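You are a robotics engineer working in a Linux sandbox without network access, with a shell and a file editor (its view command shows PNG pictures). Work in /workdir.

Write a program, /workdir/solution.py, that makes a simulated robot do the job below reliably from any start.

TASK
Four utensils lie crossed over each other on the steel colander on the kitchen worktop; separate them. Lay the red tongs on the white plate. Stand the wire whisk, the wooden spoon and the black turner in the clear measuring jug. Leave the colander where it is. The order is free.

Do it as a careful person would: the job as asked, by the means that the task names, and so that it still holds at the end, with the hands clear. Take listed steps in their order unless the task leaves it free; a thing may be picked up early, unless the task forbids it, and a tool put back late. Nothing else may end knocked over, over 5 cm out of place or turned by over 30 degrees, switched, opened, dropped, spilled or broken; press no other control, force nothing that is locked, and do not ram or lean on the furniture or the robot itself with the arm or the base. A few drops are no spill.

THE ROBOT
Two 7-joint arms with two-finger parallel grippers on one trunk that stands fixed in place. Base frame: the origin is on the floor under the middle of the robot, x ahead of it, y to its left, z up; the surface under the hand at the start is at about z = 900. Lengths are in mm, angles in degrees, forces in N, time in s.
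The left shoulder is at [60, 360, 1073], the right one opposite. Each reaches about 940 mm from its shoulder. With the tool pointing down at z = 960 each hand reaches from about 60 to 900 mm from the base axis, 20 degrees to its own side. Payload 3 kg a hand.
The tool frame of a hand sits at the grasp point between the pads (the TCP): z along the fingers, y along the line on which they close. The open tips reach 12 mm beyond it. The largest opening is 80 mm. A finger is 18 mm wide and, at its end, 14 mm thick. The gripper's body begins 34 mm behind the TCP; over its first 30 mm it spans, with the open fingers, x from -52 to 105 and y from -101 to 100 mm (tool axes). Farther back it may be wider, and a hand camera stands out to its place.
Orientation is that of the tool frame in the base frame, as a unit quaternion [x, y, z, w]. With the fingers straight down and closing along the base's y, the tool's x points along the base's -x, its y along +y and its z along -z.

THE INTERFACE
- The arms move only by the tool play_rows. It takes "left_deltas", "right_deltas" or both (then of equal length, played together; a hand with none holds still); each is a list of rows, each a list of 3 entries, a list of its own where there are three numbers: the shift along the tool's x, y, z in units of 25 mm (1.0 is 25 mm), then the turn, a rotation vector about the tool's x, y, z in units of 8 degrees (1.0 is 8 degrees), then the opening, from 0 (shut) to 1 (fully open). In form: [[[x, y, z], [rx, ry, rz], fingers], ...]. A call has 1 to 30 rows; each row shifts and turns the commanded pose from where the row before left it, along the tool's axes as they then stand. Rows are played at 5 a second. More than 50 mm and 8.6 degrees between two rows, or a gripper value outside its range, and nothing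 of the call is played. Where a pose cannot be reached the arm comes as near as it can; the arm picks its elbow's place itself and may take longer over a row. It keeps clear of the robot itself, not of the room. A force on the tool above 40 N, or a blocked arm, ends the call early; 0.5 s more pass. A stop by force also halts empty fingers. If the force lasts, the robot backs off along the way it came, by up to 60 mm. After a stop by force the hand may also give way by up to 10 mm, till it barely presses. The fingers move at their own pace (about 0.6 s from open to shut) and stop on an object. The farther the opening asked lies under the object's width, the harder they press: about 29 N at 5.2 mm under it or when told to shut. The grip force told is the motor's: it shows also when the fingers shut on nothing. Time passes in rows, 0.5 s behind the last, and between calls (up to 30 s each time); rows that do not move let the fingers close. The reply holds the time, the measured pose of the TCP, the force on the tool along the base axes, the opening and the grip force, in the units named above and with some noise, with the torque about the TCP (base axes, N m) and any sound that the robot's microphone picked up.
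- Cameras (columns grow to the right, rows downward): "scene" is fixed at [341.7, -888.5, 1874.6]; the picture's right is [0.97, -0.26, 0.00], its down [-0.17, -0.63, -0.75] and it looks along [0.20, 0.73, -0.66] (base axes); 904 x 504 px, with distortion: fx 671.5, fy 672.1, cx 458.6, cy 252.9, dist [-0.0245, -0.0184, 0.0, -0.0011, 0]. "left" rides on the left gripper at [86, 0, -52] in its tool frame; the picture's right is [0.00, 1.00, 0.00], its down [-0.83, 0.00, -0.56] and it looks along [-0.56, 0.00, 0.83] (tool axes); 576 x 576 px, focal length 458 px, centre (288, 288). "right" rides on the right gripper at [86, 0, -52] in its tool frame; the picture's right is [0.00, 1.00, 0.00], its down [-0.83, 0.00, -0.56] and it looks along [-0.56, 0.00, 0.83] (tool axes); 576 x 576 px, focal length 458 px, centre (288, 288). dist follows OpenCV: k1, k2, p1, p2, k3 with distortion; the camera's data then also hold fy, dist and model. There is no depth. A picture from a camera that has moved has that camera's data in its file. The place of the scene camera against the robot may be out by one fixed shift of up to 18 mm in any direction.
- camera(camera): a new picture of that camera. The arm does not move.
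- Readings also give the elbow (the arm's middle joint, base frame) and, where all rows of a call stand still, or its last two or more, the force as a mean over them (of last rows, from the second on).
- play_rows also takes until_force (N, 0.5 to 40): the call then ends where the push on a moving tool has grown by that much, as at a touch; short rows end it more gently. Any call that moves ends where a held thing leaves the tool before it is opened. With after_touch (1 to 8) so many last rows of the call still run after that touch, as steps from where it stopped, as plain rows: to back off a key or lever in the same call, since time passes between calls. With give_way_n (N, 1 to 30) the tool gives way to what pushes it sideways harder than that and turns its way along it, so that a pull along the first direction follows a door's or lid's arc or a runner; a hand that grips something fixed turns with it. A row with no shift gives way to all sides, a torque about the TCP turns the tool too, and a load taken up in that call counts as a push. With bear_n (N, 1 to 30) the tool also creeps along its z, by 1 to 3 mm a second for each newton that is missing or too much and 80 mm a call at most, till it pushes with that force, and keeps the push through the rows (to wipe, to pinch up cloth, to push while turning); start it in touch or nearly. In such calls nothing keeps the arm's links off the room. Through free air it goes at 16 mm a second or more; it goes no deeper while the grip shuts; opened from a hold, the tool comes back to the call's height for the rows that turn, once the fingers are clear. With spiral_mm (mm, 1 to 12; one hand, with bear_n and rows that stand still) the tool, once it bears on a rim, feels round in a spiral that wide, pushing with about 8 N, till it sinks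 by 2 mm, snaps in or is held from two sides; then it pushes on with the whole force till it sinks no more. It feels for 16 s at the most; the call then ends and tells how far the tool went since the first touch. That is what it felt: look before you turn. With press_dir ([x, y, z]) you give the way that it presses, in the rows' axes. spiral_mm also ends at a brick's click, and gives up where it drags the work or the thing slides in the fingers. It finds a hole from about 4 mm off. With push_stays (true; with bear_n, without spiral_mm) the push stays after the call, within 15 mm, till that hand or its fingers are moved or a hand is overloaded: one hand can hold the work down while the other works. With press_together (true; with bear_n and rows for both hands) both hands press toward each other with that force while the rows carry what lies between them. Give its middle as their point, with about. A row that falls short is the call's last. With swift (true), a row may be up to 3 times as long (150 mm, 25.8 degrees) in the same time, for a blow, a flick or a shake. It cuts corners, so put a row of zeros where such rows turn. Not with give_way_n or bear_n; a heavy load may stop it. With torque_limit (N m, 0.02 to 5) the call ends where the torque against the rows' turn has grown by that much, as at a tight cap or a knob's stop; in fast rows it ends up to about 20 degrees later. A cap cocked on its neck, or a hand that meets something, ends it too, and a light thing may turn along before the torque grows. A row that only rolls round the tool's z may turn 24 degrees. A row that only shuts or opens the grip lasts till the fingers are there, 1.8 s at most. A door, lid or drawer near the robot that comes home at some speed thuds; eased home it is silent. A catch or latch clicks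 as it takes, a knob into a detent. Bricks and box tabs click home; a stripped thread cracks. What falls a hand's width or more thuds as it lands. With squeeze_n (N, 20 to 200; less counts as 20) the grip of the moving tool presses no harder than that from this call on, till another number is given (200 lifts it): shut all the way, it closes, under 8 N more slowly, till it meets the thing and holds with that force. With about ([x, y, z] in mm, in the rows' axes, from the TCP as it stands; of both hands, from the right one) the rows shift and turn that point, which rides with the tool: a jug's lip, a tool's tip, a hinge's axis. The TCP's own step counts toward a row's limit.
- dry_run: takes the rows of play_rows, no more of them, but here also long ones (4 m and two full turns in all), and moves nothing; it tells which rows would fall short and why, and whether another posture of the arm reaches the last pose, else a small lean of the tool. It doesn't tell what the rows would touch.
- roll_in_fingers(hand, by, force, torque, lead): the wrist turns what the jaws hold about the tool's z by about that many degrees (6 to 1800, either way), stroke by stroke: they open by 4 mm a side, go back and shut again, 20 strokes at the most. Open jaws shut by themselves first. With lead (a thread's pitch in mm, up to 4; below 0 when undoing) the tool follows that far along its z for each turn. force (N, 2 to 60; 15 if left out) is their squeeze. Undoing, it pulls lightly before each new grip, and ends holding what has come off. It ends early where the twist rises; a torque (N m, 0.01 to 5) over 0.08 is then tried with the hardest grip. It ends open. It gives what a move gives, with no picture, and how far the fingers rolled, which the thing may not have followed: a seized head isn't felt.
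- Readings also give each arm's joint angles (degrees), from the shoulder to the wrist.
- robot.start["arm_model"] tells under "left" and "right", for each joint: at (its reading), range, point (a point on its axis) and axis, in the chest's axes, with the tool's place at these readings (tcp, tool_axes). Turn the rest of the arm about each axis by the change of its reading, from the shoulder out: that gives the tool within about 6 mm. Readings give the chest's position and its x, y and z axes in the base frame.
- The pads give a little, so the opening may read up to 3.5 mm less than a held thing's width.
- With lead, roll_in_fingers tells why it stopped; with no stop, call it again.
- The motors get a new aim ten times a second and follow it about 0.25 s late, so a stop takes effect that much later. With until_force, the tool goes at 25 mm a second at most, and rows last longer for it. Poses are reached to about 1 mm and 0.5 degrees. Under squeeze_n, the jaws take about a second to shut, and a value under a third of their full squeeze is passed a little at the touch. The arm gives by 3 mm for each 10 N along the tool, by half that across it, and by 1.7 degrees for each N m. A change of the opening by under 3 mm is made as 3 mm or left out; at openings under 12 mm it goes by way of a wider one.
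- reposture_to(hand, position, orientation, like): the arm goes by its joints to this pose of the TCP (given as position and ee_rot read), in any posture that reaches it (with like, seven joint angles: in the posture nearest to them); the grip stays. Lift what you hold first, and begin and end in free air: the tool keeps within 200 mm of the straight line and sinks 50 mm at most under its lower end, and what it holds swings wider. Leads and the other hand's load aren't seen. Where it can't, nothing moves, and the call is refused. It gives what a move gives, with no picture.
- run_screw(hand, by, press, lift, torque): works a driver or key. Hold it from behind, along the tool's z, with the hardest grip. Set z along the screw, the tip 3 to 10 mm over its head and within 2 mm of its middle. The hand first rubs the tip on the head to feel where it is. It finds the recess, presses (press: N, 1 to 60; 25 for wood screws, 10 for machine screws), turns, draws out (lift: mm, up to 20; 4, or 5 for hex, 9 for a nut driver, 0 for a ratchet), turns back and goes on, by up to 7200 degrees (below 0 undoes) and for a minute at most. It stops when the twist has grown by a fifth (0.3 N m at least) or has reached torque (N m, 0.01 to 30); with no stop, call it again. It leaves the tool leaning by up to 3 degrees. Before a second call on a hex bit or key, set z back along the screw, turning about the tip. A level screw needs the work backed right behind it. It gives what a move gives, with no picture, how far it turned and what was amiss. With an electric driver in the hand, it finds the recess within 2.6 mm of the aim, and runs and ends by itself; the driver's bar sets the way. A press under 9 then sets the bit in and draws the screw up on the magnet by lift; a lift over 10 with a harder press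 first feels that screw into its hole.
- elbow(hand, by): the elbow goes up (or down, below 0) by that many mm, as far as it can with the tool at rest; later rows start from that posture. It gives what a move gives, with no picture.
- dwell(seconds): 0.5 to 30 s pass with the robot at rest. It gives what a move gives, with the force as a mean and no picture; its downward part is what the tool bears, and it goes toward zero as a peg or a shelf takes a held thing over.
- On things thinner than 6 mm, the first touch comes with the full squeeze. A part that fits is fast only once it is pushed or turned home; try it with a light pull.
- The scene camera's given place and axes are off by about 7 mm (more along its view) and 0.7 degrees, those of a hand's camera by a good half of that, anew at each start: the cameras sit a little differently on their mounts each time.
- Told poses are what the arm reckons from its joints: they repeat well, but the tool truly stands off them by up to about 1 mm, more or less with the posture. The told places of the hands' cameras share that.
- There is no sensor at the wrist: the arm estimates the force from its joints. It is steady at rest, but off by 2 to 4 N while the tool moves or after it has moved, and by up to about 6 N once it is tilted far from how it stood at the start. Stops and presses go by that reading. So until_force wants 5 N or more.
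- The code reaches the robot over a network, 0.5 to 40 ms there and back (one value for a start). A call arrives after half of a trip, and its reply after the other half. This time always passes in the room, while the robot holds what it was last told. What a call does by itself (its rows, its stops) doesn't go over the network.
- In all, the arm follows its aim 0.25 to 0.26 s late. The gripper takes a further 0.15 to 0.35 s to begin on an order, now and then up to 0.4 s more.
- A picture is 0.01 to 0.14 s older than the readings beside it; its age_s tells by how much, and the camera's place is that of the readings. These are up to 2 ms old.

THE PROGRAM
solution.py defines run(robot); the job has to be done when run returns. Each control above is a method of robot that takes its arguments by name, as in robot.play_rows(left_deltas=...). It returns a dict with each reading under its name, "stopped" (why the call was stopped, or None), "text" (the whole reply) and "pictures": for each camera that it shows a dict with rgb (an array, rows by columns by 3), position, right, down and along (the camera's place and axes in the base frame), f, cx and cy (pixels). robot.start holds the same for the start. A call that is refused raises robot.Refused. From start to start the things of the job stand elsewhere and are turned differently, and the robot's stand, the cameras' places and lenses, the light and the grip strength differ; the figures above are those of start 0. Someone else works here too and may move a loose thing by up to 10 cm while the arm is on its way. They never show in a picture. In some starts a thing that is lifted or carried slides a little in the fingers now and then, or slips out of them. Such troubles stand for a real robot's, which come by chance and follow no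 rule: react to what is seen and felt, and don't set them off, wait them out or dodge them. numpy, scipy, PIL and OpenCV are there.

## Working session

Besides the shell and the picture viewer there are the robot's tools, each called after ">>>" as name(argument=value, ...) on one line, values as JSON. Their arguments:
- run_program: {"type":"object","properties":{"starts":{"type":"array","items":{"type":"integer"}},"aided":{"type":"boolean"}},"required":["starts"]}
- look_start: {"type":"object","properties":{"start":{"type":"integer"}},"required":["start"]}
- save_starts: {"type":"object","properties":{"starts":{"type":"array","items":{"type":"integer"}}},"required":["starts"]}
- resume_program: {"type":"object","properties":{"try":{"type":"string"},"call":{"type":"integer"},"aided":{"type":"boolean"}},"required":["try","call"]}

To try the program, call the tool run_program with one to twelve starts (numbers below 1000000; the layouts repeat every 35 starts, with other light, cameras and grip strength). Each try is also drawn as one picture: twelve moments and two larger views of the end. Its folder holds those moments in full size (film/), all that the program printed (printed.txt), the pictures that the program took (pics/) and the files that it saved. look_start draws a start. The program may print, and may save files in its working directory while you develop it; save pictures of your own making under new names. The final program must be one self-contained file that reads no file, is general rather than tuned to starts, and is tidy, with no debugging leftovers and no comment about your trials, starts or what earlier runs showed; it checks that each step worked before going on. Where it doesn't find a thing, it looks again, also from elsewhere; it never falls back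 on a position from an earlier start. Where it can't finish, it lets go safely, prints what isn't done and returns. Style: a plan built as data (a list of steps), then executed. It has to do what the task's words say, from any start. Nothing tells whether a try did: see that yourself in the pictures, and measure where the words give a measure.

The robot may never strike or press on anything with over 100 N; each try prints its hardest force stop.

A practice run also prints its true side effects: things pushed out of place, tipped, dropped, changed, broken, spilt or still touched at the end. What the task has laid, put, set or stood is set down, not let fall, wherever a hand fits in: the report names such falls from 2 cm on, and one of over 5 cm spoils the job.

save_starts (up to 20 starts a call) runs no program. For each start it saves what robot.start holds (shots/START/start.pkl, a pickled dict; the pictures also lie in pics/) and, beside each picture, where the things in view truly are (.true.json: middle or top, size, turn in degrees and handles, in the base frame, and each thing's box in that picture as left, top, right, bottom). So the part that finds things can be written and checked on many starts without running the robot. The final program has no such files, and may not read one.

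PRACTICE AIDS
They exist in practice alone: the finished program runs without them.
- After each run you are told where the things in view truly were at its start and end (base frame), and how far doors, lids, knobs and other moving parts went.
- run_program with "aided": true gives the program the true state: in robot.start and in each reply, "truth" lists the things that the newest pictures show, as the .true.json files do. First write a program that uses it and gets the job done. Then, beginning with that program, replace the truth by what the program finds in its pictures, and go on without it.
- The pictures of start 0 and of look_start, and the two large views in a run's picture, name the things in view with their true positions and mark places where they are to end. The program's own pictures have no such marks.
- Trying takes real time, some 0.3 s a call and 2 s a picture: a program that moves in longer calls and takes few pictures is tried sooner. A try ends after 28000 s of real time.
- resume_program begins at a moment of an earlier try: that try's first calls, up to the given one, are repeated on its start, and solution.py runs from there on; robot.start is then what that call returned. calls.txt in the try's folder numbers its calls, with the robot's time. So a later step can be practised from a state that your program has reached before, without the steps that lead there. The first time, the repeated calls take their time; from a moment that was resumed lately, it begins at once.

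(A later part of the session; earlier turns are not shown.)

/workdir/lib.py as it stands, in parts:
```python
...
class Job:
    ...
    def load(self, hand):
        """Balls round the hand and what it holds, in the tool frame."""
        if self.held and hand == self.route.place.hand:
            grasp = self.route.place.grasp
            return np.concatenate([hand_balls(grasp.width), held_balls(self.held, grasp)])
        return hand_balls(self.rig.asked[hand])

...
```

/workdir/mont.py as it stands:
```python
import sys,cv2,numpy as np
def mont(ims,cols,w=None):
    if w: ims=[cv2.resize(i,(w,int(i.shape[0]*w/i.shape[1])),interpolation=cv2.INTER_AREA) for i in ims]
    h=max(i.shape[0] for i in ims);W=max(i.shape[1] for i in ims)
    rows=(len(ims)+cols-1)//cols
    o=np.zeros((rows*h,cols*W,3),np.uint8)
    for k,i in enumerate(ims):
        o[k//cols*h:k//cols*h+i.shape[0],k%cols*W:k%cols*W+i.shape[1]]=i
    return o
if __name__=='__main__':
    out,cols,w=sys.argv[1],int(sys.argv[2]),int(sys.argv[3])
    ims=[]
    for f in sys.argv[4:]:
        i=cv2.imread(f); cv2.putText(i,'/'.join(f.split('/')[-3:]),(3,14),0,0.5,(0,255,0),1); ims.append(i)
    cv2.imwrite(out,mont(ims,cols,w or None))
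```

>>> run_program(starts=[14,1,2,34], aided=true)

```text
start 14: the program ran to its end; ended at 284 s after 226 calls; force stops 0; side effects: none; picture: runs/006_start14/film.png
truly, at the start (base frame, mm): tongs middle [685.0, -85.0, 1048.0], turned -90.0 degrees; dinner plate middle [630.0, 145.0, 912.0], turned -90.0 degrees; whisk middle [799.0, -87.0, 1044.0], turned -79.0 degrees; measuring jug middle [569.0, -271.0, 972.0], turned -168.0 degrees; wooden spoon middle [710.0, -140.0, 1032.0], turned 0.0 degrees; turner middle [711.0, -51.0, 1032.0], turned 0.0 degrees; colander middle [710.0, -90.0, 962.0], turned 0.0 degrees; microwave timer dial middle [744.0, -189.0, 1500.0], turned to 0.0 degrees (shut 0.0, open 300.0); microwave power dial middle [744.0, -189.0, 1590.0], turned to 180.0 degrees (shut 0.0, open 180.0); microwave door middle [772.0, 36.0, 1542.0], turned to 0.0 degrees (shut 0.0, open 100.0)
truly, at the end (base frame, mm): tongs middle [629.0, 122.0, 939.0], turned -131.0 degrees; dinner plate middle [630.0, 145.0, 912.0], turned -90.0 degrees; whisk middle [582.0, -297.0, 1029.0], turned -76.0 degrees; measuring jug middle [569.0, -271.0, 972.0], turned -167.0 degrees; wooden spoon middle [597.0, -228.0, 1033.0], turned 43.0 degrees; turner middle [642.0, -251.0, 1038.0], turned 36.0 degrees; colander middle [710.0, -91.0, 962.0], turned 0.0 degrees; microwave door middle [772.0, 36.0, 1542.0], turned to 0.0 degrees (shut 0.0, open 100.0); microwave timer dial middle [744.0, -189.0, 1500.0], turned to 0.0 degrees (shut 0.0, open 300.0); hood light switch middle [775.0, -380.0, 1395.0], turned to 7.0 degrees (shut -7.0, open 7.0); microwave power dial middle [744.0, -189.0, 1590.0], turned to 180.0 degrees (shut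 0.0, open 180.0)
truly, parts that move: microwave timer dial turns from 0 (shut) to 300 (open) degrees: 0 at the start, 0 to 0 on the way, 0 at the end; microwave power dial turns from 0 (shut) to 180 (open) degrees: 180 at the start, 180 to 180 on the way, 180 at the end; microwave door turns from 0 (shut) to 100 (open) degrees: 0 at the start, 0 to 0 on the way, 0 at the end; front left hob knob turns from 0 (shut) to 240 (open) degrees: 0 at the start, 0 to 0 on the way, 0 at the end; back left hob knob turns from 0 (shut) to 240 (open) degrees: 0 at the start, 0 to 0 on the way, 0 at the end; oven function knob turns from 0 (shut) to 120 (open) degrees: 0 at the start, 0 to 0 on the way, 0 at the end; fridge door turns from 0 (shut) to 82 (open) degrees: 0 at the start, 0 to 0 on the way, 0 at the end; top kitchen drawer slides from 0 (shut) to 410 (open) mm: 0 at the start, 0 to 0 on the way, 0 at the end
Not done: []

start 1: the program ran to its end; ended at 311 s after 293 calls; force stops 0; side effects: colander was pushed out of place; colander was to be left alone; picture: runs/006_start1/film.png
truly, at the start (base frame, mm): tongs middle [785.0, -85.0, 1048.0], turned -90.0 degrees; dinner plate middle [730.0, 145.0, 912.0], turned -90.0 degrees; whisk middle [899.0, -87.0, 1044.0], turned -79.0 degrees; measuring jug middle [777.0, -280.0, 972.0], turned -178.0 degrees; wooden spoon middle [810.0, -140.0, 1032.0], turned 0.0 degrees; turner middle [811.0, -51.0, 1032.0], turned 0.0 degrees; colander middle [810.0, -90.0, 962.0], turned 0.0 degrees
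truly, at the end (base frame, mm): tongs middle [729.0, 123.0, 939.0], turned -132.0 degrees; dinner plate middle [730.0, 145.0, 912.0], turned -90.0 degrees; whisk middle [781.0, -313.0, 1029.0], turned -115.0 degrees; measuring jug middle [777.0, -280.0, 972.0], turned -178.0 degrees; turner middle [819.0, -231.0, 1039.0], turned 48.0 degrees; colander middle [862.0, -70.0, 962.0], turned -34.0 degrees; microwave timer dial middle [844.0, -189.0, 1500.0], turned to 0.0 degrees (shut 0.0, open 300.0); microwave door middle [872.0, 36.0, 1542.0], turned to 0.0 degrees (shut 0.0, open 100.0)
truly, parts that move: microwave timer dial turns from 0 (shut) to 300 (open) degrees: 0 at the start, 0 to 0 on the way, 0 at the end; front left hob knob turns from 0 (shut) to 240 (open) degrees: 0 at the start, 0 to 0 on the way, 0 at the end; back left hob knob turns from 0 (shut) to 240 (open) degrees: 0 at the start, 0 to 0 on the way, 0 at the end; oven function knob turns from 0 (shut) to 120 (open) degrees: 0 at the start, 0 to 0 on the way, 0 at the end; microwave door turns from 0 (shut) to 100 (open) degrees: 0 at the start, 0 to 0 on the way, 0 at the end; top kitchen drawer slides from 0 (shut) to 410 (open) mm: 0 at the start, 0 to 0 on the way, 0 at the end; middle kitchen drawer slides from 0 (shut) to 410 (open) mm: 0 at the start, 0 to 0 on the way, 0 at the end; hood light switch turns from -7 (shut) to 7 (open) degrees: 7 at the start, 7 to 7 on the way, 7 at the end
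prepare spoon: the right arm was stopped: refused: it found no way there; nothing moved
prepare spoon: no hand can take the spoon now
prepare spoon: no hand can take the spoon now
prepare spoon: no hand can take the spoon now
prepare spoon: no hand can take the spoon now
prepare spoon: no hand can take the spoon now
prepare spoon: no hand can take the spoon now
prepare spoon: no hand can take the spoon now
Not done: ['spoon']

start 2: the program ran to its end; ended at 296 s after 288 calls; force stops 0; side effects: none; picture: runs/006_start2/film.png
truly, at the start (base frame, mm): tongs middle [932.0, -174.0, 1048.0], turned 170.0 degrees; dinner plate middle [730.0, 145.0, 912.0], turned -90.0 degrees; whisk middle [910.0, -286.0, 1044.0], turned -179.0 degrees; measuring jug middle [666.0, -261.0, 972.0], turned 18.0 degrees; wooden spoon middle [874.0, -189.0, 1032.0], turned -100.0 degrees; turner middle [962.0, -206.0, 1032.0], turned -100.0 degrees; colander middle [923.0, -198.0, 962.0], turned -100.0 degrees; hood light switch middle [875.0, -380.0, 1395.0], turned to 7.0 degrees (shut -7.0, open 7.0)
truly, at the end (base frame, mm): tongs middle [712.0, 131.0, 939.0], turned 174.0 degrees; dinner plate middle [729.0, 143.0, 912.0], turned -92.0 degrees; whisk middle [646.0, -299.0, 1028.0], turned -97.0 degrees; measuring jug middle [666.0, -261.0, 972.0], turned 18.0 degrees; wooden spoon middle [665.0, -227.0, 1030.0], turned 53.0 degrees; turner middle [939.0, -278.0, 1006.0], turned -80.0 degrees; colander middle [923.0, -198.0, 962.0], turned -99.0 degrees; hood light switch middle [875.0, -380.0, 1395.0], turned to 7.0 degrees (shut -7.0, open 7.0); top kitchen drawer middle [795.0, -15.0, 774.0], slid to 0.0 (shut 0.0, open 410.0)
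truly, parts that move: hood light switch turns from -7 (shut) to 7 (open) degrees: 7 at the start, 7 to 7 on the way, 7 at the end; front left hob knob turns from 0 (shut) to 240 (open) degrees: 0 at the start, 0 to 0 on the way, 0 at the end; back left hob knob turns from 0 (shut) to 240 (open) degrees: 0 at the start, 0 to 0 on the way, 0 at the end; oven function knob turns from 0 (shut) to 120 (open) degrees: 0 at the start, 0 to 0 on the way, 0 at the end; top kitchen drawer slides from 0 (shut) to 410 (open) mm: 0 at the start, 0 to 0 on the way, 0 at the end; middle kitchen drawer slides from 0 (shut) to 410 (open) mm: 0 at the start, 0 to 0 on the way, 0 at the end; hood fan slider slides from 0 (shut) to 60 (open) mm: 0 at the start, 0 to 0 on the way, 0 at the end; oven temperature knob turns from 0 (shut) to 250 (open) degrees: 0 at the start, 0 to 0 on the way, 0 at the end
put turner: the turner slipped out of the fingers
prepare turner: no hand can take the turner now
prepare turner: no hand can take the turner now
prepare turner: no hand can take the turner now
prepare turner: no hand can take the turner now
prepare turner: no hand can take the turner now
prepare turner: no hand can take the turner now
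prepare turner: no hand can take the turner now
Not done: ['turner']

start 34: the program ran to its end; ended at 304 s after 254 calls; force stops 0; side effects: none; picture: runs/006_start34/film.png
truly, at the start (base frame, mm): tongs middle [877.0, -140.0, 1048.0], turned 6.0 degrees; dinner plate middle [730.0, 195.0, 912.0], turned -90.0 degrees; whisk middle [867.0, -26.0, 1044.0], turned 17.0 degrees; measuring jug middle [674.0, -215.0, 972.0], turned -90.0 degrees; wooden spoon middle [928.0, -109.0, 1032.0], turned 96.0 degrees; turner middle [840.0, -117.0, 1032.0], turned 95.0 degrees; colander middle [879.0, -114.0, 962.0], turned 96.0 degrees; microwave timer dial middle [844.0, -139.0, 1500.0], turned to 0.0 degrees (shut 0.0, open 300.0)
truly, at the end (base frame, mm): tongs middle [743.0, 212.0, 939.0], turned 24.0 degrees; dinner plate middle [730.0, 195.0, 912.0], turned -90.0 degrees; whisk middle [680.0, -228.0, 1029.0], turned -70.0 degrees; measuring jug middle [673.0, -215.0, 972.0], turned -90.0 degrees; wooden spoon middle [643.0, -163.0, 1039.0], turned 87.0 degrees; turner middle [674.0, -257.0, 1039.0], turned -76.0 degrees; colander middle [867.0, -124.0, 962.0], turned 86.0 degrees; microwave timer dial middle [844.0, -139.0, 1500.0], turned to 0.0 degrees (shut 0.0, open 300.0); microwave door middle [872.0, 86.0, 1542.0], turned to 0.0 degrees (shut 0.0, open 100.0); front left hob knob middle [573.0, -335.0, 815.0], turned to 0.0 degrees (shut 0.0, open 240.0); back left hob knob middle [573.0, -390.0, 815.0], turned to 0.0 degrees (shut 0.0, open 240.0); oven function knob middle [572.0, -458.0, 818.0], turned to 0.0 degrees (shut 0.0, open 120.0)
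truly, parts that move: microwave timer dial turns from 0 (shut) to 300 (open) degrees: 0 at the start, 0 to 0 on the way, 0 at the end; front left hob knob turns from 0 (shut) to 240 (open) degrees: 0 at the start, 0 to 0 on the way, 0 at the end; back left hob knob turns from 0 (shut) to 240 (open) degrees: 0 at the start, 0 to 0 on the way, 0 at the end; oven function knob turns from 0 (shut) to 120 (open) degrees: 0 at the start, 0 to 0 on the way, 0 at the end; microwave door turns from 0 (shut) to 100 (open) degrees: 0 at the start, 0 to 0 on the way, 0 at the end; top kitchen drawer slides from 0 (shut) to 410 (open) mm: 0 at the start, 0 to 0 on the way, 0 at the end; middle kitchen drawer slides from 0 (shut) to 410 (open) mm: 0 at the start, 0 to 0 on the way, 0 at the end; oven temperature knob turns from 0 (shut) to 250 (open) degrees: 0 at the start, 0 to 0 on the way, 0 at the end
prepare spoon: no hand can take the spoon now
Not done: []
```

```bash
cd /workdir; ls runs; for d in runs/006_*; do echo == $d; cut -c1-200 $d/log.txt; done
```

```text
003_start0
004_start14
005_start14
005_start17
006_start1
006_start14
006_start2
006_start34
== runs/006_start1
#0 t0 survey
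#16 t11 prepare tongs
  route r155p-10r0:0.1 plate 1.0 cpu 3
#16 t11 take tongs
  #32 t36 play_rows moved tongs [785.0, -85.0, 1048.0] -> [769.0, -84.0, 1048.0] z [1028.0, 1069.0] yaw -97.0 tcp [ 428.  168. 1163.] [ 771.  -81. 1049.]
  #33 t38 inhand tongs [-29.  13.   6.   3.   2.   0.] w 11.6
  width 11.6 of 42.55
#33 t38 put tongs
  #47 t50 play_rows moved tongs [718.0, 135.0, 939.0] -> [729.0, 123.0, 939.0] z [924.0, 954.0] yaw -132.0 tcp [ 428.  168. 1163.] [722. 137. 940.]
#51 t52 inspect tongs
#57 t57 prepare whisk
  route r245p0r30:3.1 jug 2.0 cpu 11
#57 t57 take whisk
  #66 t78 play_rows moved spoon [810.0, -140.0, 1032.0] -> [813.0, -143.0, 1033.0] z [1020.0, 1046.0] yaw 1.0 tcp [ 442.  134. 1322.] [ 924. -184. 1061.]
  #66 t78 play_rows moved turner [811.0, -51.0, 1032.0] -> [812.0, -54.0, 1034.0] z [1018.0, 1050.0] yaw 1.0 tcp [ 442.  134. 1322.] [ 924. -184. 1061.]
  #67 t80 play_rows moved whisk [899.0, -87.0, 1044.0] -> [894.0, -83.0, 1045.0] z [980.0, 1111.0] yaw -75.0 tcp [ 442.  134. 1322.] [ 924. -182. 1057.]
  #67 t80 play_rows moved spoon [813.0, -143.0, 1033.0] -> [812.0, -146.0, 1032.0] z [1022.0, 1043.0] yaw 7.0 tcp [ 442.  134. 1322.] [ 924. -182. 1057.]
  #67 t80 play_rows moved turner [812.0, -54.0, 1034.0] -> [804.0, -58.0, 1032.0] z [1020.0, 1045.0] yaw 7.0 tcp [ 442.  134. 1322.] [ 924. -182. 1057.]
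  #67 t80 play_rows moved colander [810.0, -90.0, 962.0] -> [808.0, -96.0, 962.0] z [900.0, 1025.0] yaw 6.0 tcp [ 442.  134. 1322.] [ 924. -182. 1057.]
  #68 t82 inhand whisk [-186.    7.   -2. -105.   10.   -4.] w 50.4
  width 50.4 of 58
#68 t82 put whisk
  #69 t84 inhand whisk [-186.    5.   26. -107.    9.   11.] w 48.1
  #69 t84 reposture_to moved turner [804.0, -58.0, 1032.0] -> [804.0, -62.0, 1032.0] z [1020.0, 1045.0] yaw 6.0 tcp [ 442.  134. 1322.] [ 846. -221. 1203.]
  #70 t85 reposture_to moved turner [804.0, -62.0, 1032.0] -> [803.0, -73.0, 1032.0] z [1019.0, 1044.0] yaw 1.0 tcp [ 442.  134. 1322.] [ 832. -232. 1224.]
  #71 t87 inhand whisk [-190.    1.   22. -111.    8.    8.] w 46.2
  #71 t87 reposture_to moved spoon [812.0, -146.0, 1032.0] -> [813.0, -195.0, 1031.0] z [1018.0, 1045.0] yaw -5.0 tcp [ 442.  134. 1322.] [ 796. -328. 1278.]
  #71 t87 reposture_to moved turner [803.0, -73.0, 1032.0] -> [796.0, -152.0, 1031.0] z [1019.0, 1044.0] yaw 4.0 tcp [ 442.  134. 1322.] [ 796. -328. 1278.]
#76 t89 choose_place whisk
  route r245p0r30:3.1 jug 1.5 cpu 9
  #88 t108 play_rows moved whisk [786.0, -311.0, 1039.0] -> [783.0, -314.0, 1029.0] z [883.0, 1175.0] yaw -113.0 tcp [ 442.  134. 1322.] [ 777. -357. 1140.]
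#92 t110 inspect whisk
#99 t116 prepare spoon
#99 t116 take spoon
  #115 t146 play_rows moved turner [796.0, -152.0, 1031.0] -> [801.0, -133.0, 1027.0] z [1013.0, 1042.0] yaw -4.0 tcp [ 560. -127. 1065.] [ 843. -197. 1033.]
  #115 t146 play_rows moved colander [808.0, -96.0, 962.0] -> [859.0, -76.0, 968.0] z [892.0, 1044.0] yaw -33.0 tcp [ 560. -127. 1065.] [ 843. -197. 1033.]
  #116 t148 inhand spoon [ 86.   1. -16.  28.  -1.  -4.] w 10.4
  #116 t148 play_rows moved turner [801.0, -133.0, 1027.0] -> [806.0, -121.0, 1029.0] z [1015.0, 1042.0] yaw -4.0 tcp [ 560. -127. 1065.] [ 834. -200. 1073.]
  #116 t148 play_rows moved colander [859.0, -76.0, 968.0] -> [862.0, -70.0, 962.0] z [900.0, 1025.0] yaw -34.0 tcp [ 560. -127. 1065.] [ 834. -200. 1073.]
  width 10.4 of 12
#116 t148 put spoon
  TROUBLE the right arm was stopped: refused: it found no way there; nothing moved
  TROUBLE the right arm was stopped: refused: it found no way there; nothing moved
  route r180p10r-10:1.6 spare spot 2.6 cpu 14
#117 t148 recover
#117 t148 choose_place spoon
  route r180p10r-10:1.6 spare spot 2.6 cpu 4
#117 t148 put spoon
  #124 t177 inhand spoon [92. -0. -7. 33. -0.  2.] w 10.3
  #135 t184 play_rows moved spoon [780.0, -568.0, 924.0] -> [779.0, -573.0, 908.0] z [900.0, 916.0] yaw 158.0 tcp [ 560. -127. 1065.] [ 749. -559.  932.]
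#139 t186 survey
#155 t198 prepare turner
  route r181p10r0:0.1 jug 5.1 cpu 2
#155 t198 take turner
  #169 t217 inhand turner [-122.    2.  -16.  -19.    1.    2.] w 8.7
  width 8.7 of 9.5
#169 t217 put turner
  #186 t238 play_rows moved turner [795.0, -228.0, 1061.0] -> [819.0, -231.0, 1039.0] z [895.0, 1183.0] yaw 48.0 tcp [ 590.   96. 1252.] [ 794. -222. 1079.]
#190 t240 inspect turner
#197 t246 prepare spoon
  TROUBLE no hand can take the spoon now
  route r181p10r0:0.1 jug 5.1 cpu 2
#197 t246 recover
#197 t246 survey
#212 t260 prepare spoon
  TROUBLE no hand can take the spoon now
  route r181p10r0:0.1 jug 5.1 cpu 2
#212 t260 recover
#212 t260 survey
#225 t268 prepare spoon
  TROUBLE no hand can take the spoon now
  route r181p10r0:0.1 jug 5.1 cpu 2
#225 t268 recover
#225 t268 survey
#238 t276 prepare spoon
  TROUBLE no hand can take the spoon now
  route r181p10r0:0.1 jug 5.1 cpu 1
#238 t276 recover
#238 t276 survey
#252 t285 prepare spoon
  TROUBLE no hand can take the spoon now
  route r181p10r0:0.1 jug 5.1 cpu 1
#252 t285 recover
#252 t285 survey
#266 t294 prepare spoon
  TROUBLE no hand can take the spoon now
  route r181p10r0:0.1 jug 5.1 cpu 1
#266 t294 recover
#266 t294 survey
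#280 t303 prepare spoon
  TROUBLE no hand can take the spoon now
  route r181p10r0:0.1 jug 5.1 cpu 1
#280 t303 recover
#280 t303 survey
real 1333 cpu 80
== runs/006_start14
#0 t0 survey
#14 t8 prepare tongs
  route r155p-10r0:0.1 plate 0.5 cpu 4
#14 t8 take tongs
  #30 t34 play_rows moved tongs [685.0, -85.0, 1048.0] -> [668.0, -84.0, 1048.0] z [1027.0, 1069.0] yaw -97.0 tcp [ 260.  455. 1222.] [ 670.  -79. 1049.]
  #31 t36 inhand tongs [-28.  13.   5.   6.   2.  -0.] w 11.6
  width 11.6 of 42.55
#31 t36 put tongs
  #45 t48 play_rows moved tongs [617.0, 133.0, 940.0] -> [629.0, 122.0, 939.0] z [924.0, 954.0] yaw -131.0 tcp [ 260.  455. 1222.] [622. 136. 940.]
#49 t50 inspect tongs
#54 t53 prepare whisk
  route r230p20r10:2.3 jug 2.3 cpu 17
#54 t53 take whisk
  #69 t89 play_rows moved whisk [799.0, -87.0, 1044.0] -> [802.0, -88.0, 1044.0] z [977.0, 1111.0] yaw -76.0 tcp [ 277.  118. 1346.] [ 823. -167. 1056.]
  #69 t89 play_rows moved spoon [710.0, -140.0, 1032.0] -> [713.0, -140.0, 1032.0] z [1021.0, 1043.0] yaw 1.0 tcp [ 277.  118. 1346.] [ 823. -167. 1056.]
  #70 t90 inhand whisk [-161.    4.  -25.  -81.    7.  -12.] w 53.4
  width 53.4 of 56
#70 t90 put whisk
  #71 t93 inhand whisk [-160.    3.  -30.  -81.    7.  -14.] w 53.4
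  #72 t94 inhand whisk [-161.    3.  -27.  -80.    8.  -14.] w 53.0
  #74 t96 inhand whisk [-159.    3.  -33.  -80.    7.  -16.] w 52.8
#80 t100 choose_place whisk
  route r230p20r10:2.3 jug 1.4 cpu 12
  #92 t123 play_rows moved whisk [584.0, -299.0, 1037.0] -> [581.0, -297.0, 1029.0] z [890.0, 1169.0] yaw -74.0 tcp [ 278.  118. 1346.] [ 594. -340. 1108.]
#96 t125 inspect whisk
#101 t129 prepare spoon
  route r181p0r30:0.3 jug 4.9 cpu 7
#101 t129 take spoon
  #117 t156 inhand spoon [-91.   1.  -1. -31.  -0.  -2.] w 10.0
  width 10.0 of 12
#117 t156 put spoon
  #133 t174 play_rows moved spoon [585.0, -220.0, 1048.0] -> [597.0, -227.0, 1033.0] z [892.0, 1174.0] yaw 41.0 tcp [ 483.   95. 1457.] [ 595. -213. 1077.]
#137 t176 inspect spoon
#144 t182 prepare turner
#144 t182 take turner
  #158 t208 inhand turner [-102.   -1.  -13.    2.   -1.    6.] w 8.4
  width 8.4 of 9.5
#158 t208 put turner
  #164 t224 inhand turner [-107.    0.   -7.   -3.    0.    9.] w 8.2
  #175 t231 play_rows moved turner [730.0, -568.0, 918.0] -> [729.0, -568.0, 910.0] z [900.0, 919.0] yaw 160.0 tcp [ 444.   88. 1203.] [ 729. -568.  927.]
#179 t233 inspect turner
  route r205p-40r0:2.1 jug 6.6 cpu 16
#185 t237 take turner
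  #201 t258 inhand turner [107.   0. 101.  25.   0.  35.] w 8.6
  width 8.6 of 9.5
#201 t258 put turner
  #216 t276 play_rows moved turner [639.0, -260.0, 1061.0] -> [642.0, -250.0, 1038.0] z [887.0, 1188.0] yaw 36.0 tcp [ 567.    6. 1325.] [ 638. -253. 1104.]
#220 t278 inspect turner
real 971 cpu 71
== runs/006_start2
#0 t0 survey
#16 t11 prepare tongs
  route r195p-30r0:0.7 plate 0.5 cpu 1
#16 t11 take tongs
  #32 t35 play_rows moved tongs [932.0, -174.0, 1048.0] -> [936.0, -158.0, 1048.0] z [1027.0, 1069.0] yaw 162.0 tcp [ 617.  -46. 1437.] [ 901. -154. 1047.]
  #33 t37 inhand tongs [ 59. -13.  34.  31.  -2.  17.] w 10.3
  width 10.3 of 50.949999999999996
#33 t37 put tongs
  #46 t48 play_rows moved tongs [714.0, 147.0, 940.0] -> [714.0, 143.0, 940.0] z [919.0, 960.0] yaw 173.0 tcp [ 617.  -46. 1437.] [679. 144. 942.]
  #47 t50 play_rows moved tongs [714.0, 143.0, 940.0] -> [712.0, 131.0, 939.0] z [924.0, 954.0] yaw 174.0 tcp [ 617.  -46. 1437.] [654. 145. 983.]
#50 t50 inspect tongs
#56 t55 prepare whisk
  route r216p-20r0:1.7 jug 1.9 cpu 9
#56 t55 take whisk
  #73 t85 play_rows moved whisk [910.0, -286.0, 1044.0] -> [915.0, -287.0, 1049.0] z [993.0, 1105.0] yaw -179.0 tcp [ 703.   35. 1361.] [ 841. -296. 1056.]
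  #74 t87 play_rows moved whisk [915.0, -287.0, 1049.0] -> [916.0, -292.0, 1050.0] z [996.0, 1104.0] yaw -177.0 tcp [ 703.   35. 1361.] [ 841. -296. 1056.]
  #74 t87 play_rows moved spoon [874.0, -189.0, 1032.0] -> [874.0, -194.0, 1032.0] z [1024.0, 1041.0] yaw -99.0 tcp [ 703.   35. 1361.] [ 841. -296. 1056.]
  #75 t89 inhand whisk [-150.   -3.   46.  -71.    4.   25.] w 53.4
  width 53.4 of 52
#75 t89 put whisk
#84 t100 choose_place whisk
  route r216p-20r0:1.7 jug 1.4 cpu 4
  #96 t115 play_rows moved whisk [653.0, -298.0, 1037.0] -> [646.0, -298.0, 1028.0] z [882.0, 1174.0] yaw -97.0 tcp [ 704.   35. 1360.] [ 654. -329. 1106.]
#100 t117 inspect whisk
#107 t123 prepare spoon
  route r201p-20r10:0.4 jug 3.2 cpu 4
#107 t123 take spoon
  #123 t145 inhand spoon [105.  -0.  36.  48.  -1.  15.] w 10.4
  width 10.4 of 12
#123 t145 put spoon
  #141 t168 play_rows moved spoon [663.0, -223.0, 1041.0] -> [668.0, -226.0, 1031.0] z [892.0, 1170.0] yaw 43.0 tcp [ 547.    5. 1357.] [ 680. -210. 1087.]
  #142 t170 play_rows moved spoon [668.0, -226.0, 1031.0] -> [665.0, -227.0, 1030.0] z [891.0, 1169.0] yaw 53.0 tcp [ 547.    5. 1357.] [ 687. -161. 1086.]
#145 t170 inspect spoon
#155 t190 prepare turner
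  route r213p-20r30:4.4 jug 3.8 cpu 1
#155 t190 take turner
  #167 t206 inhand turner [-133.   45.   71.  -38.   14.   34.] w 4.4
  width 4.4 of 9.5
#167 t206 put turner
  #168 STOPPED stopped (right hand): the held thing left the tool; the commanded pose is now the measured one
  #168 t208 inhand turner [-120.   92.  148.  -37.   42.  109.] w 0.0
  TROUBLE the turner slipped out of the fingers
#168 t208 recover
  #169 t210 play_rows moved turner [939.0, -282.0, 1008.0] -> [939.0, -278.0, 1006.0] z [919.0, 1092.0] yaw -80.0 tcp [ 566.  124. 1436.] [ 915. -325. 1116.]
#170 t212 survey
#192 t232 prepare turner
  TROUBLE no hand can take the turner now
  route r213p-20r30:4.4 jug 3.8 cpu 2
#192 t232 recover
#192 t232 survey
#206 t242 prepare turner
  TROUBLE no hand can take the turner now
  route r213p-20r30:4.4 jug 3.8 cpu 2
#206 t242 recover
#206 t242 survey
#220 t252 prepare turner
  TROUBLE no hand can take the turner now
  route r213p-20r30:4.4 jug 3.8 cpu 2
#220 t252 recover
#220 t252 survey
#233 t260 prepare turner
  TROUBLE no hand can take the turner now
  route r213p-20r30:4.4 jug 3.8 cpu 2
#233 t260 recover
#233 t260 survey
#247 t269 prepare turner
  TROUBLE no hand can take the turner now
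  route r213p-20r30:4.4 jug 3.8 cpu 2
#247 t269 recover
#247 t269 survey
#261 t279 prepare turner
  TROUBLE no hand can take the turner now
  route r213p-20r30:4.4 jug 3.8 cpu 2
#261 t279 recover
#261 t279 survey
#275 t288 prepare turner
  TROUBLE no hand can take the turner now
  route r213p-20r30:4.4 jug 3.8 cpu 2
#275 t288 recover
#275 t288 survey
real 998 cpu 70
== runs/006_start34
#0 t0 survey
#17 t16 prepare tongs
  route r95p10r0:0.2 plate 0.4 cpu 2
#17 t16 take tongs
  #31 t39 play_rows moved tongs [877.0, -140.0, 1048.0] -> [878.0, -156.0, 1048.0] z [1027.0, 1069.0] yaw -2.0 tcp [ 612.  176. 1364.] [ 812. -161. 1050.]
  #31 t39 play_rows moved spoon [928.0, -109.0, 1032.0] -> [929.0, -113.0, 1032.0] z [1021.0, 1043.0] yaw 96.0 tcp [ 612.  176. 1364.] [ 812. -161. 1050.]
  #32 t41 inhand tongs [32. 12.  6. 65.  2. 12.] w 13.9
  width 13.9 of 29.95
#32 t41 put tongs
  #47 t53 play_rows moved tongs [745.0, 202.0, 939.0] -> [743.0, 212.0, 939.0] z [924.0, 954.0] yaw 24.0 tcp [ 612.  177. 1363.] [688. 170. 940.]
#51 t55 inspect tongs
#56 t59 prepare whisk
#56 t59 take whisk
  #68 t81 play_rows moved whisk [867.0, -26.0, 1044.0] -> [865.0, -21.0, 1046.0] z [976.0, 1115.0] yaw 21.0 tcp [ 531.  162. 1242.] [ 781.  -44. 1034.]
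  #68 t81 play_rows moved spoon [929.0, -113.0, 1032.0] -> [916.0, -128.0, 1033.0] z [1019.0, 1046.0] yaw 86.0 tcp [ 531.  162. 1242.] [ 781.  -44. 1034.]
  #68 t81 play_rows moved turner [840.0, -117.0, 1032.0] -> [829.0, -118.0, 1032.0] z [1020.0, 1045.0] yaw 86.0 tcp [ 531.  162. 1242.] [ 781.  -44. 1034.]
  #68 t81 play_rows moved colander [879.0, -114.0, 962.0] -> [867.0, -124.0, 963.0] z [900.0, 1026.0] yaw 85.0 tcp [ 531.  162. 1242.] [ 781.  -44. 1034.]
  #69 t82 inhand whisk [ -7.   0.  -0. -86.  -3.  14.] w 19.9
  width 19.9 of 20
#69 t82 put whisk
  #84 t96 play_rows moved whisk [738.0, -514.0, 937.0] -> [721.0, -522.0, 923.0] z [882.0, 964.0] yaw 129.0 tcp [ 531.  162. 1242.] [ 773. -594.  929.]
#88 t98 inspect whisk
  route r190p0r0:0.4 jug 2.3 cpu 18
#93 t102 take whisk
  #107 t130 play_rows moved whisk [721.0, -522.0, 923.0] -> [716.0, -526.0, 924.0] z [882.0, 966.0] yaw 131.0 tcp [ 401. -170. 1512.] [ 685. -494.  928.]
  #108 t131 inhand whisk [-122.   -1.   32.  -43.    5.   12.] w 41.2
  width 41.2 of 44
#108 t131 put whisk
  #109 t134 inhand whisk [-101.    4.   80.  -36.    7.   31.] w 40.8
#117 t139 choose_place whisk
  route r190p0r0:0.4 jug 1.5 cpu 5
  #132 t160 play_rows moved whisk [681.0, -230.0, 1038.0] -> [676.0, -227.0, 1032.0] z [891.0, 1173.0] yaw -63.0 tcp [ 401. -170. 1512.] [ 695. -245. 1081.]
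#136 t161 inspect whisk
#146 t174 prepare spoon
  TROUBLE no hand can take the spoon now
  route r190p0r0:0.4 jug 1.5 cpu 4
#146 t174 recover
#146 t174 survey
#163 t190 prepare turner
  route r181p-10r-20:0.9 jug 6.5 cpu 3
#163 t190 take turner
  #181 t219 inhand turner [-120.   -4.   26.  -18.   -2.    9.] w 8.7
  width 8.7 of 9.5
#181 t219 put turner
  #198 t240 play_rows moved whisk [676.0, -227.0, 1032.0] -> [679.0, -229.0, 1029.0] z [888.0, 1170.0] yaw -69.0 tcp [ 595.  -41. 1410.] [ 634. -244. 1079.]
  #198 t240 play_rows moved turner [641.0, -238.0, 1061.0] -> [673.0, -257.0, 1039.0] z [897.0, 1181.0] yaw -76.0 tcp [ 595.  -41. 1410.] [ 634. -244. 1079.]
#202 t242 inspect turner
#208 t248 prepare spoon
  route r181p0r-40:0.9 jug 5.2 cpu 1
#208 t248 take spoon
  #223 t271 inhand spoon [-93.   1.  -1. -33.   2.  -3.] w 10.0
  width 10.0 of 12
#223 t271 put spoon
  #242 t295 play_rows moved spoon [640.0, -164.0, 1048.0] -> [643.0, -163.0, 1039.0] z [894.0, 1184.0] yaw 87.0 tcp [ 626. -111. 1401.] [ 643. -152. 1079.]
#246 t297 inspect spoon
real 992 cpu 53
```

```bash
cd /workdir; cat > showlooks.py <<'E'
import sys,pickle,cv2,numpy as np
from mont import mont
d=sys.argv[1];R=pickle.load(open(f'runs/{d}/looks.pkl','rb'));ims=[]
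if len(sys.argv)==2: print([(i,r['calls']['scene'],r['step']) for i,r in enumerate(R)]);sys.exit()
for i in map(int,sys.argv[2:]):
    r=R[i];row=[]
    for c,n in r['calls'].items():
        im=cv2.imread(f'runs/{d}/pics/{n:03d}_{c}.png');im=cv2.resize(im,None,fx=400/im.shape[0],fy=400/im.shape[0],interpolation=cv2.INTER_AREA) if c!='scene' else cv2.resize(im[60:,280:760],(432,400))
        cv2.putText(im,f"{i} {r['step']} {n}{c[0]}",(3,14),0,0.5,(0,255,0),1);row.append(im)
    ims.append(np.hstack(row))
cv2.imwrite('v/a.png',mont(ims,1 if len(ims)<4 else 2,None if len(ims)<4 else 990))
E
python3 showlooks.py 006_start1; python3 showlooks.py 006_start1 1 2 3 4 8 9 10 12 13 14 15 20
```

```text
[(0, 3, 'survey'), (1, 11, 'survey'), (2, 16, 'survey'), (3, 29, 'take'), (4, 39, 'aim'), (5, 44, 'aim'), (6, 51, 'put'), (7, 57, 'inspect'), (8, 64, 'take'), (9, 75, 'aim'), (10, 80, 'aim'), (11, 85, 'aim'), (12, 92, 'put'), (13, 99, 'inspect'), (14, 112, 'take'), (15, 127, 'aim'), (16, 132, 'aim'), (17, 139, 'put'), (18, 142, 'survey'), (19, 151, 'survey'), (20, 155, 'survey'), (21, 165, 'take'), (22, 178, 'aim'), (23, 183, 'aim'), (24, 190, 'put'), (25, 197, 'inspect'), (26, 200, 'survey'), (27, 207, 'survey'), (28, 212, 'survey'), (29, 215, 'survey'), (30, 221, 'survey'), (31, 225, 'survey'), (32, 228, 'survey'), (33, 234, 'survey'), (34, 238, 'survey'), (35, 241, 'survey'), (36, 247, 'survey'), (37, 252, 'survey'), (38, 255, 'survey'), (39, 261, 'survey'), (40, 266, 'survey'), (41, 269, 'survey'), (42, 275, 'survey'), (43, 280, 'survey'), (44, 283, 'survey'), (45, 289, 'survey'), (46, 293, 'survey')][ WARN:0@0.009] global loadsave.cpp:275 findDecoder imread_('runs/006_start1/pics/009_left.png'): can't open/read file: check file path/integrity
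Traceback (most recent call last):
  File "/workdir/showlooks.py", line 8, in <module>
    im=cv2.imread(f'runs/{d}/pics/{n:03d}_{c}.png');im=cv2.resize(im,None,fx=400/im.shape[0],fy=400/im.shape[0],interpolation=cv2.INTER_AREA) if c!='scene' else cv2.resize(im[60:,280:760],(432,400))
                                                                                 ^^^^^^^^
AttributeError: 'NoneType' object has no attribute 'shape'
```

```bash
cd /workdir; ls runs/006_start1/pics/*.png | xargs -n1 basename | tr '\n' ' ' | cut -c1-700; echo; sed -n 1,18p runs/006_start1/calls.txt | tr '\n' ';'; du -sh runs/006_start1; df -h /workdir | tail -1; ls runs/006_start1/pics/*.png | wc -l
```

```text
000_left.png 000_right.png 000_scene.png 001_left.png 002_right.png 003_scene.png 010_left.png 011_right.png 012_scene.png 015_left.png 016_right.png 017_scene.png 031_left.png 032_right.png 033_scene.png 042_left.png 043_right.png 044_scene.png 047_left.png 048_right.png 049_scene.png 055_left.png 056_right.png 057_scene.png 062_left.png 063_right.png 064_scene.png 070_left.png 071_right.png 072_scene.png 083_left.png 084_right.png 085_scene.png 089_left.png 090_right.png 091_scene.png 094_left.png 095_right.png 096_scene.png 102_left.png 103_right.png 104_scene.png 109_left.png 110_right.png 111_scene.png 124_left.png 125_right.png 126_scene.png 142_left.png 143_right.png 144_scene.png 147

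1 0.1 s camera;2 0.1 s camera;3 0.2 s camera;4 2.1 s reposture_to;5 3.7 s reposture_to;6 5.8 s reposture_to;7 6.7 s reposture_to;8 8.4 s reposture_to;9 8.5 s camera;10 8.5 s camera;11 8.5 s camera;12 9.9 s reposture_to;13 11.2 s reposture_to;14 11.2 s camera;15 11.2 s camera;16 11.2 s camera;17 16.2 s reposture_to;18 17.8 s reposture_to;78M	runs/006_start1
/dev/vda        252G  1.9G   80G   3% /
144
```

```bash
cd /workdir; cat > showlooks.py <<'E'
import sys,pickle,cv2,glob,numpy as np
from mont import mont
d=sys.argv[1];R=pickle.load(open(f'runs/{d}/looks.pkl','rb'));ims=[];F=sorted(glob.glob(f'runs/{d}/pics/*.png'),key=lambda f:int(f.split('/')[-1].split('_')[0]))[3:]
if len(sys.argv)==2: print(*[f"{i}:{r['calls']['scene']}{r['step'][:3]}" for i,r in enumerate(R)]);sys.exit()
for i in map(int,sys.argv[2:]):
    r=R[i];row=[]
    for f in F[3*i:3*i+3]:
        im=cv2.imread(f);im=cv2.resize(im,(400,400),interpolation=cv2.INTER_AREA) if 'scene' not in f else cv2.resize(im[60:,280:760],(432,400))
        cv2.putText(im,f"{i} {r['step']} {f.split('/')[-1][:5]}",(3,14),0,0.5,(0,255,0),1);row.append(im)
    ims.append(np.hstack(row))
cv2.imwrite('v/a.png',mont(ims,1 if len(ims)<4 else 2,None if len(ims)<4 else 990))
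E
python3 showlooks.py 006_start1 1 2 3 4 8 9 10 12 13 14 15 20
```

```text
(no output)
```

View /workdir/v/a.png

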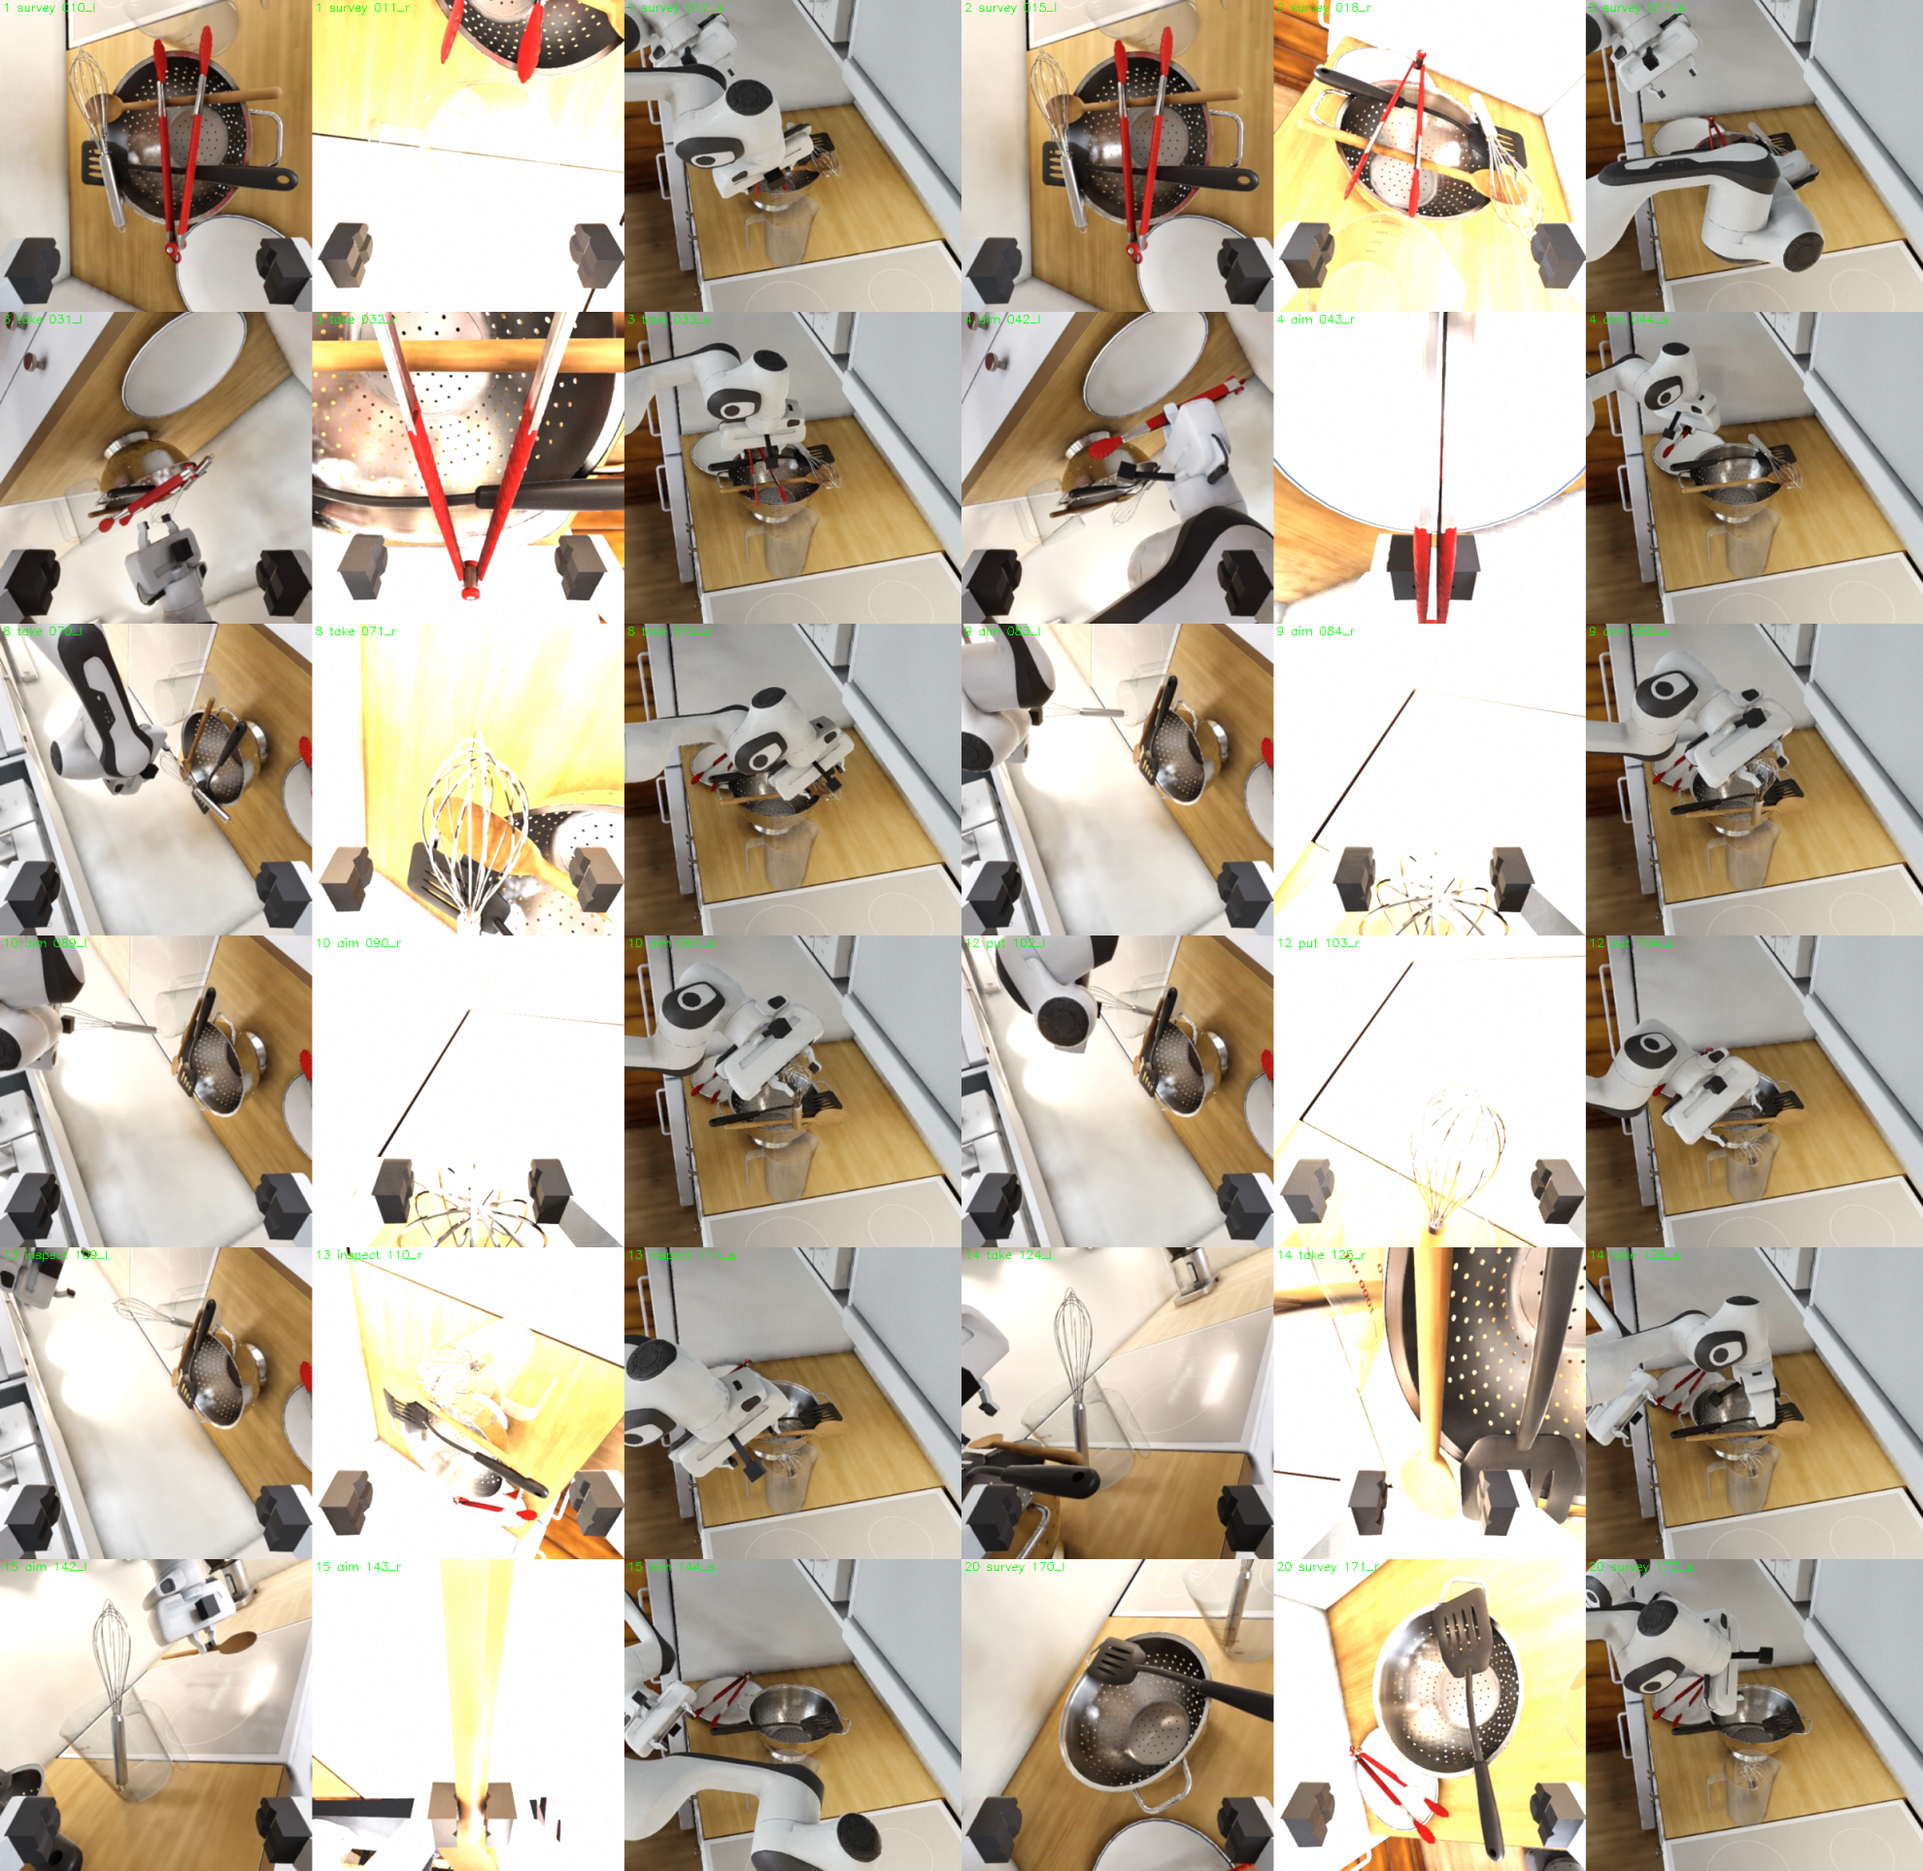

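```bash
cd /workdir; python3 - <<'E'
import cv2,numpy as np
from mont import mont
ims=[]
for s in range(36):
    a=[cv2.resize(cv2.imread(f'shots/{s}/pics/000_{c}.png'),(160,160),interpolation=cv2.INTER_AREA) for c in ('left','right')]
    im=np.hstack(a+[np.zeros((160,6,3),'u1')]);cv2.putText(im,str(s),(3,16),0,0.6,(0,255,0),2);ims.append(im)
cv2.imwrite('v/a.png',mont(ims,6))
E
```

```text
(no output)
```

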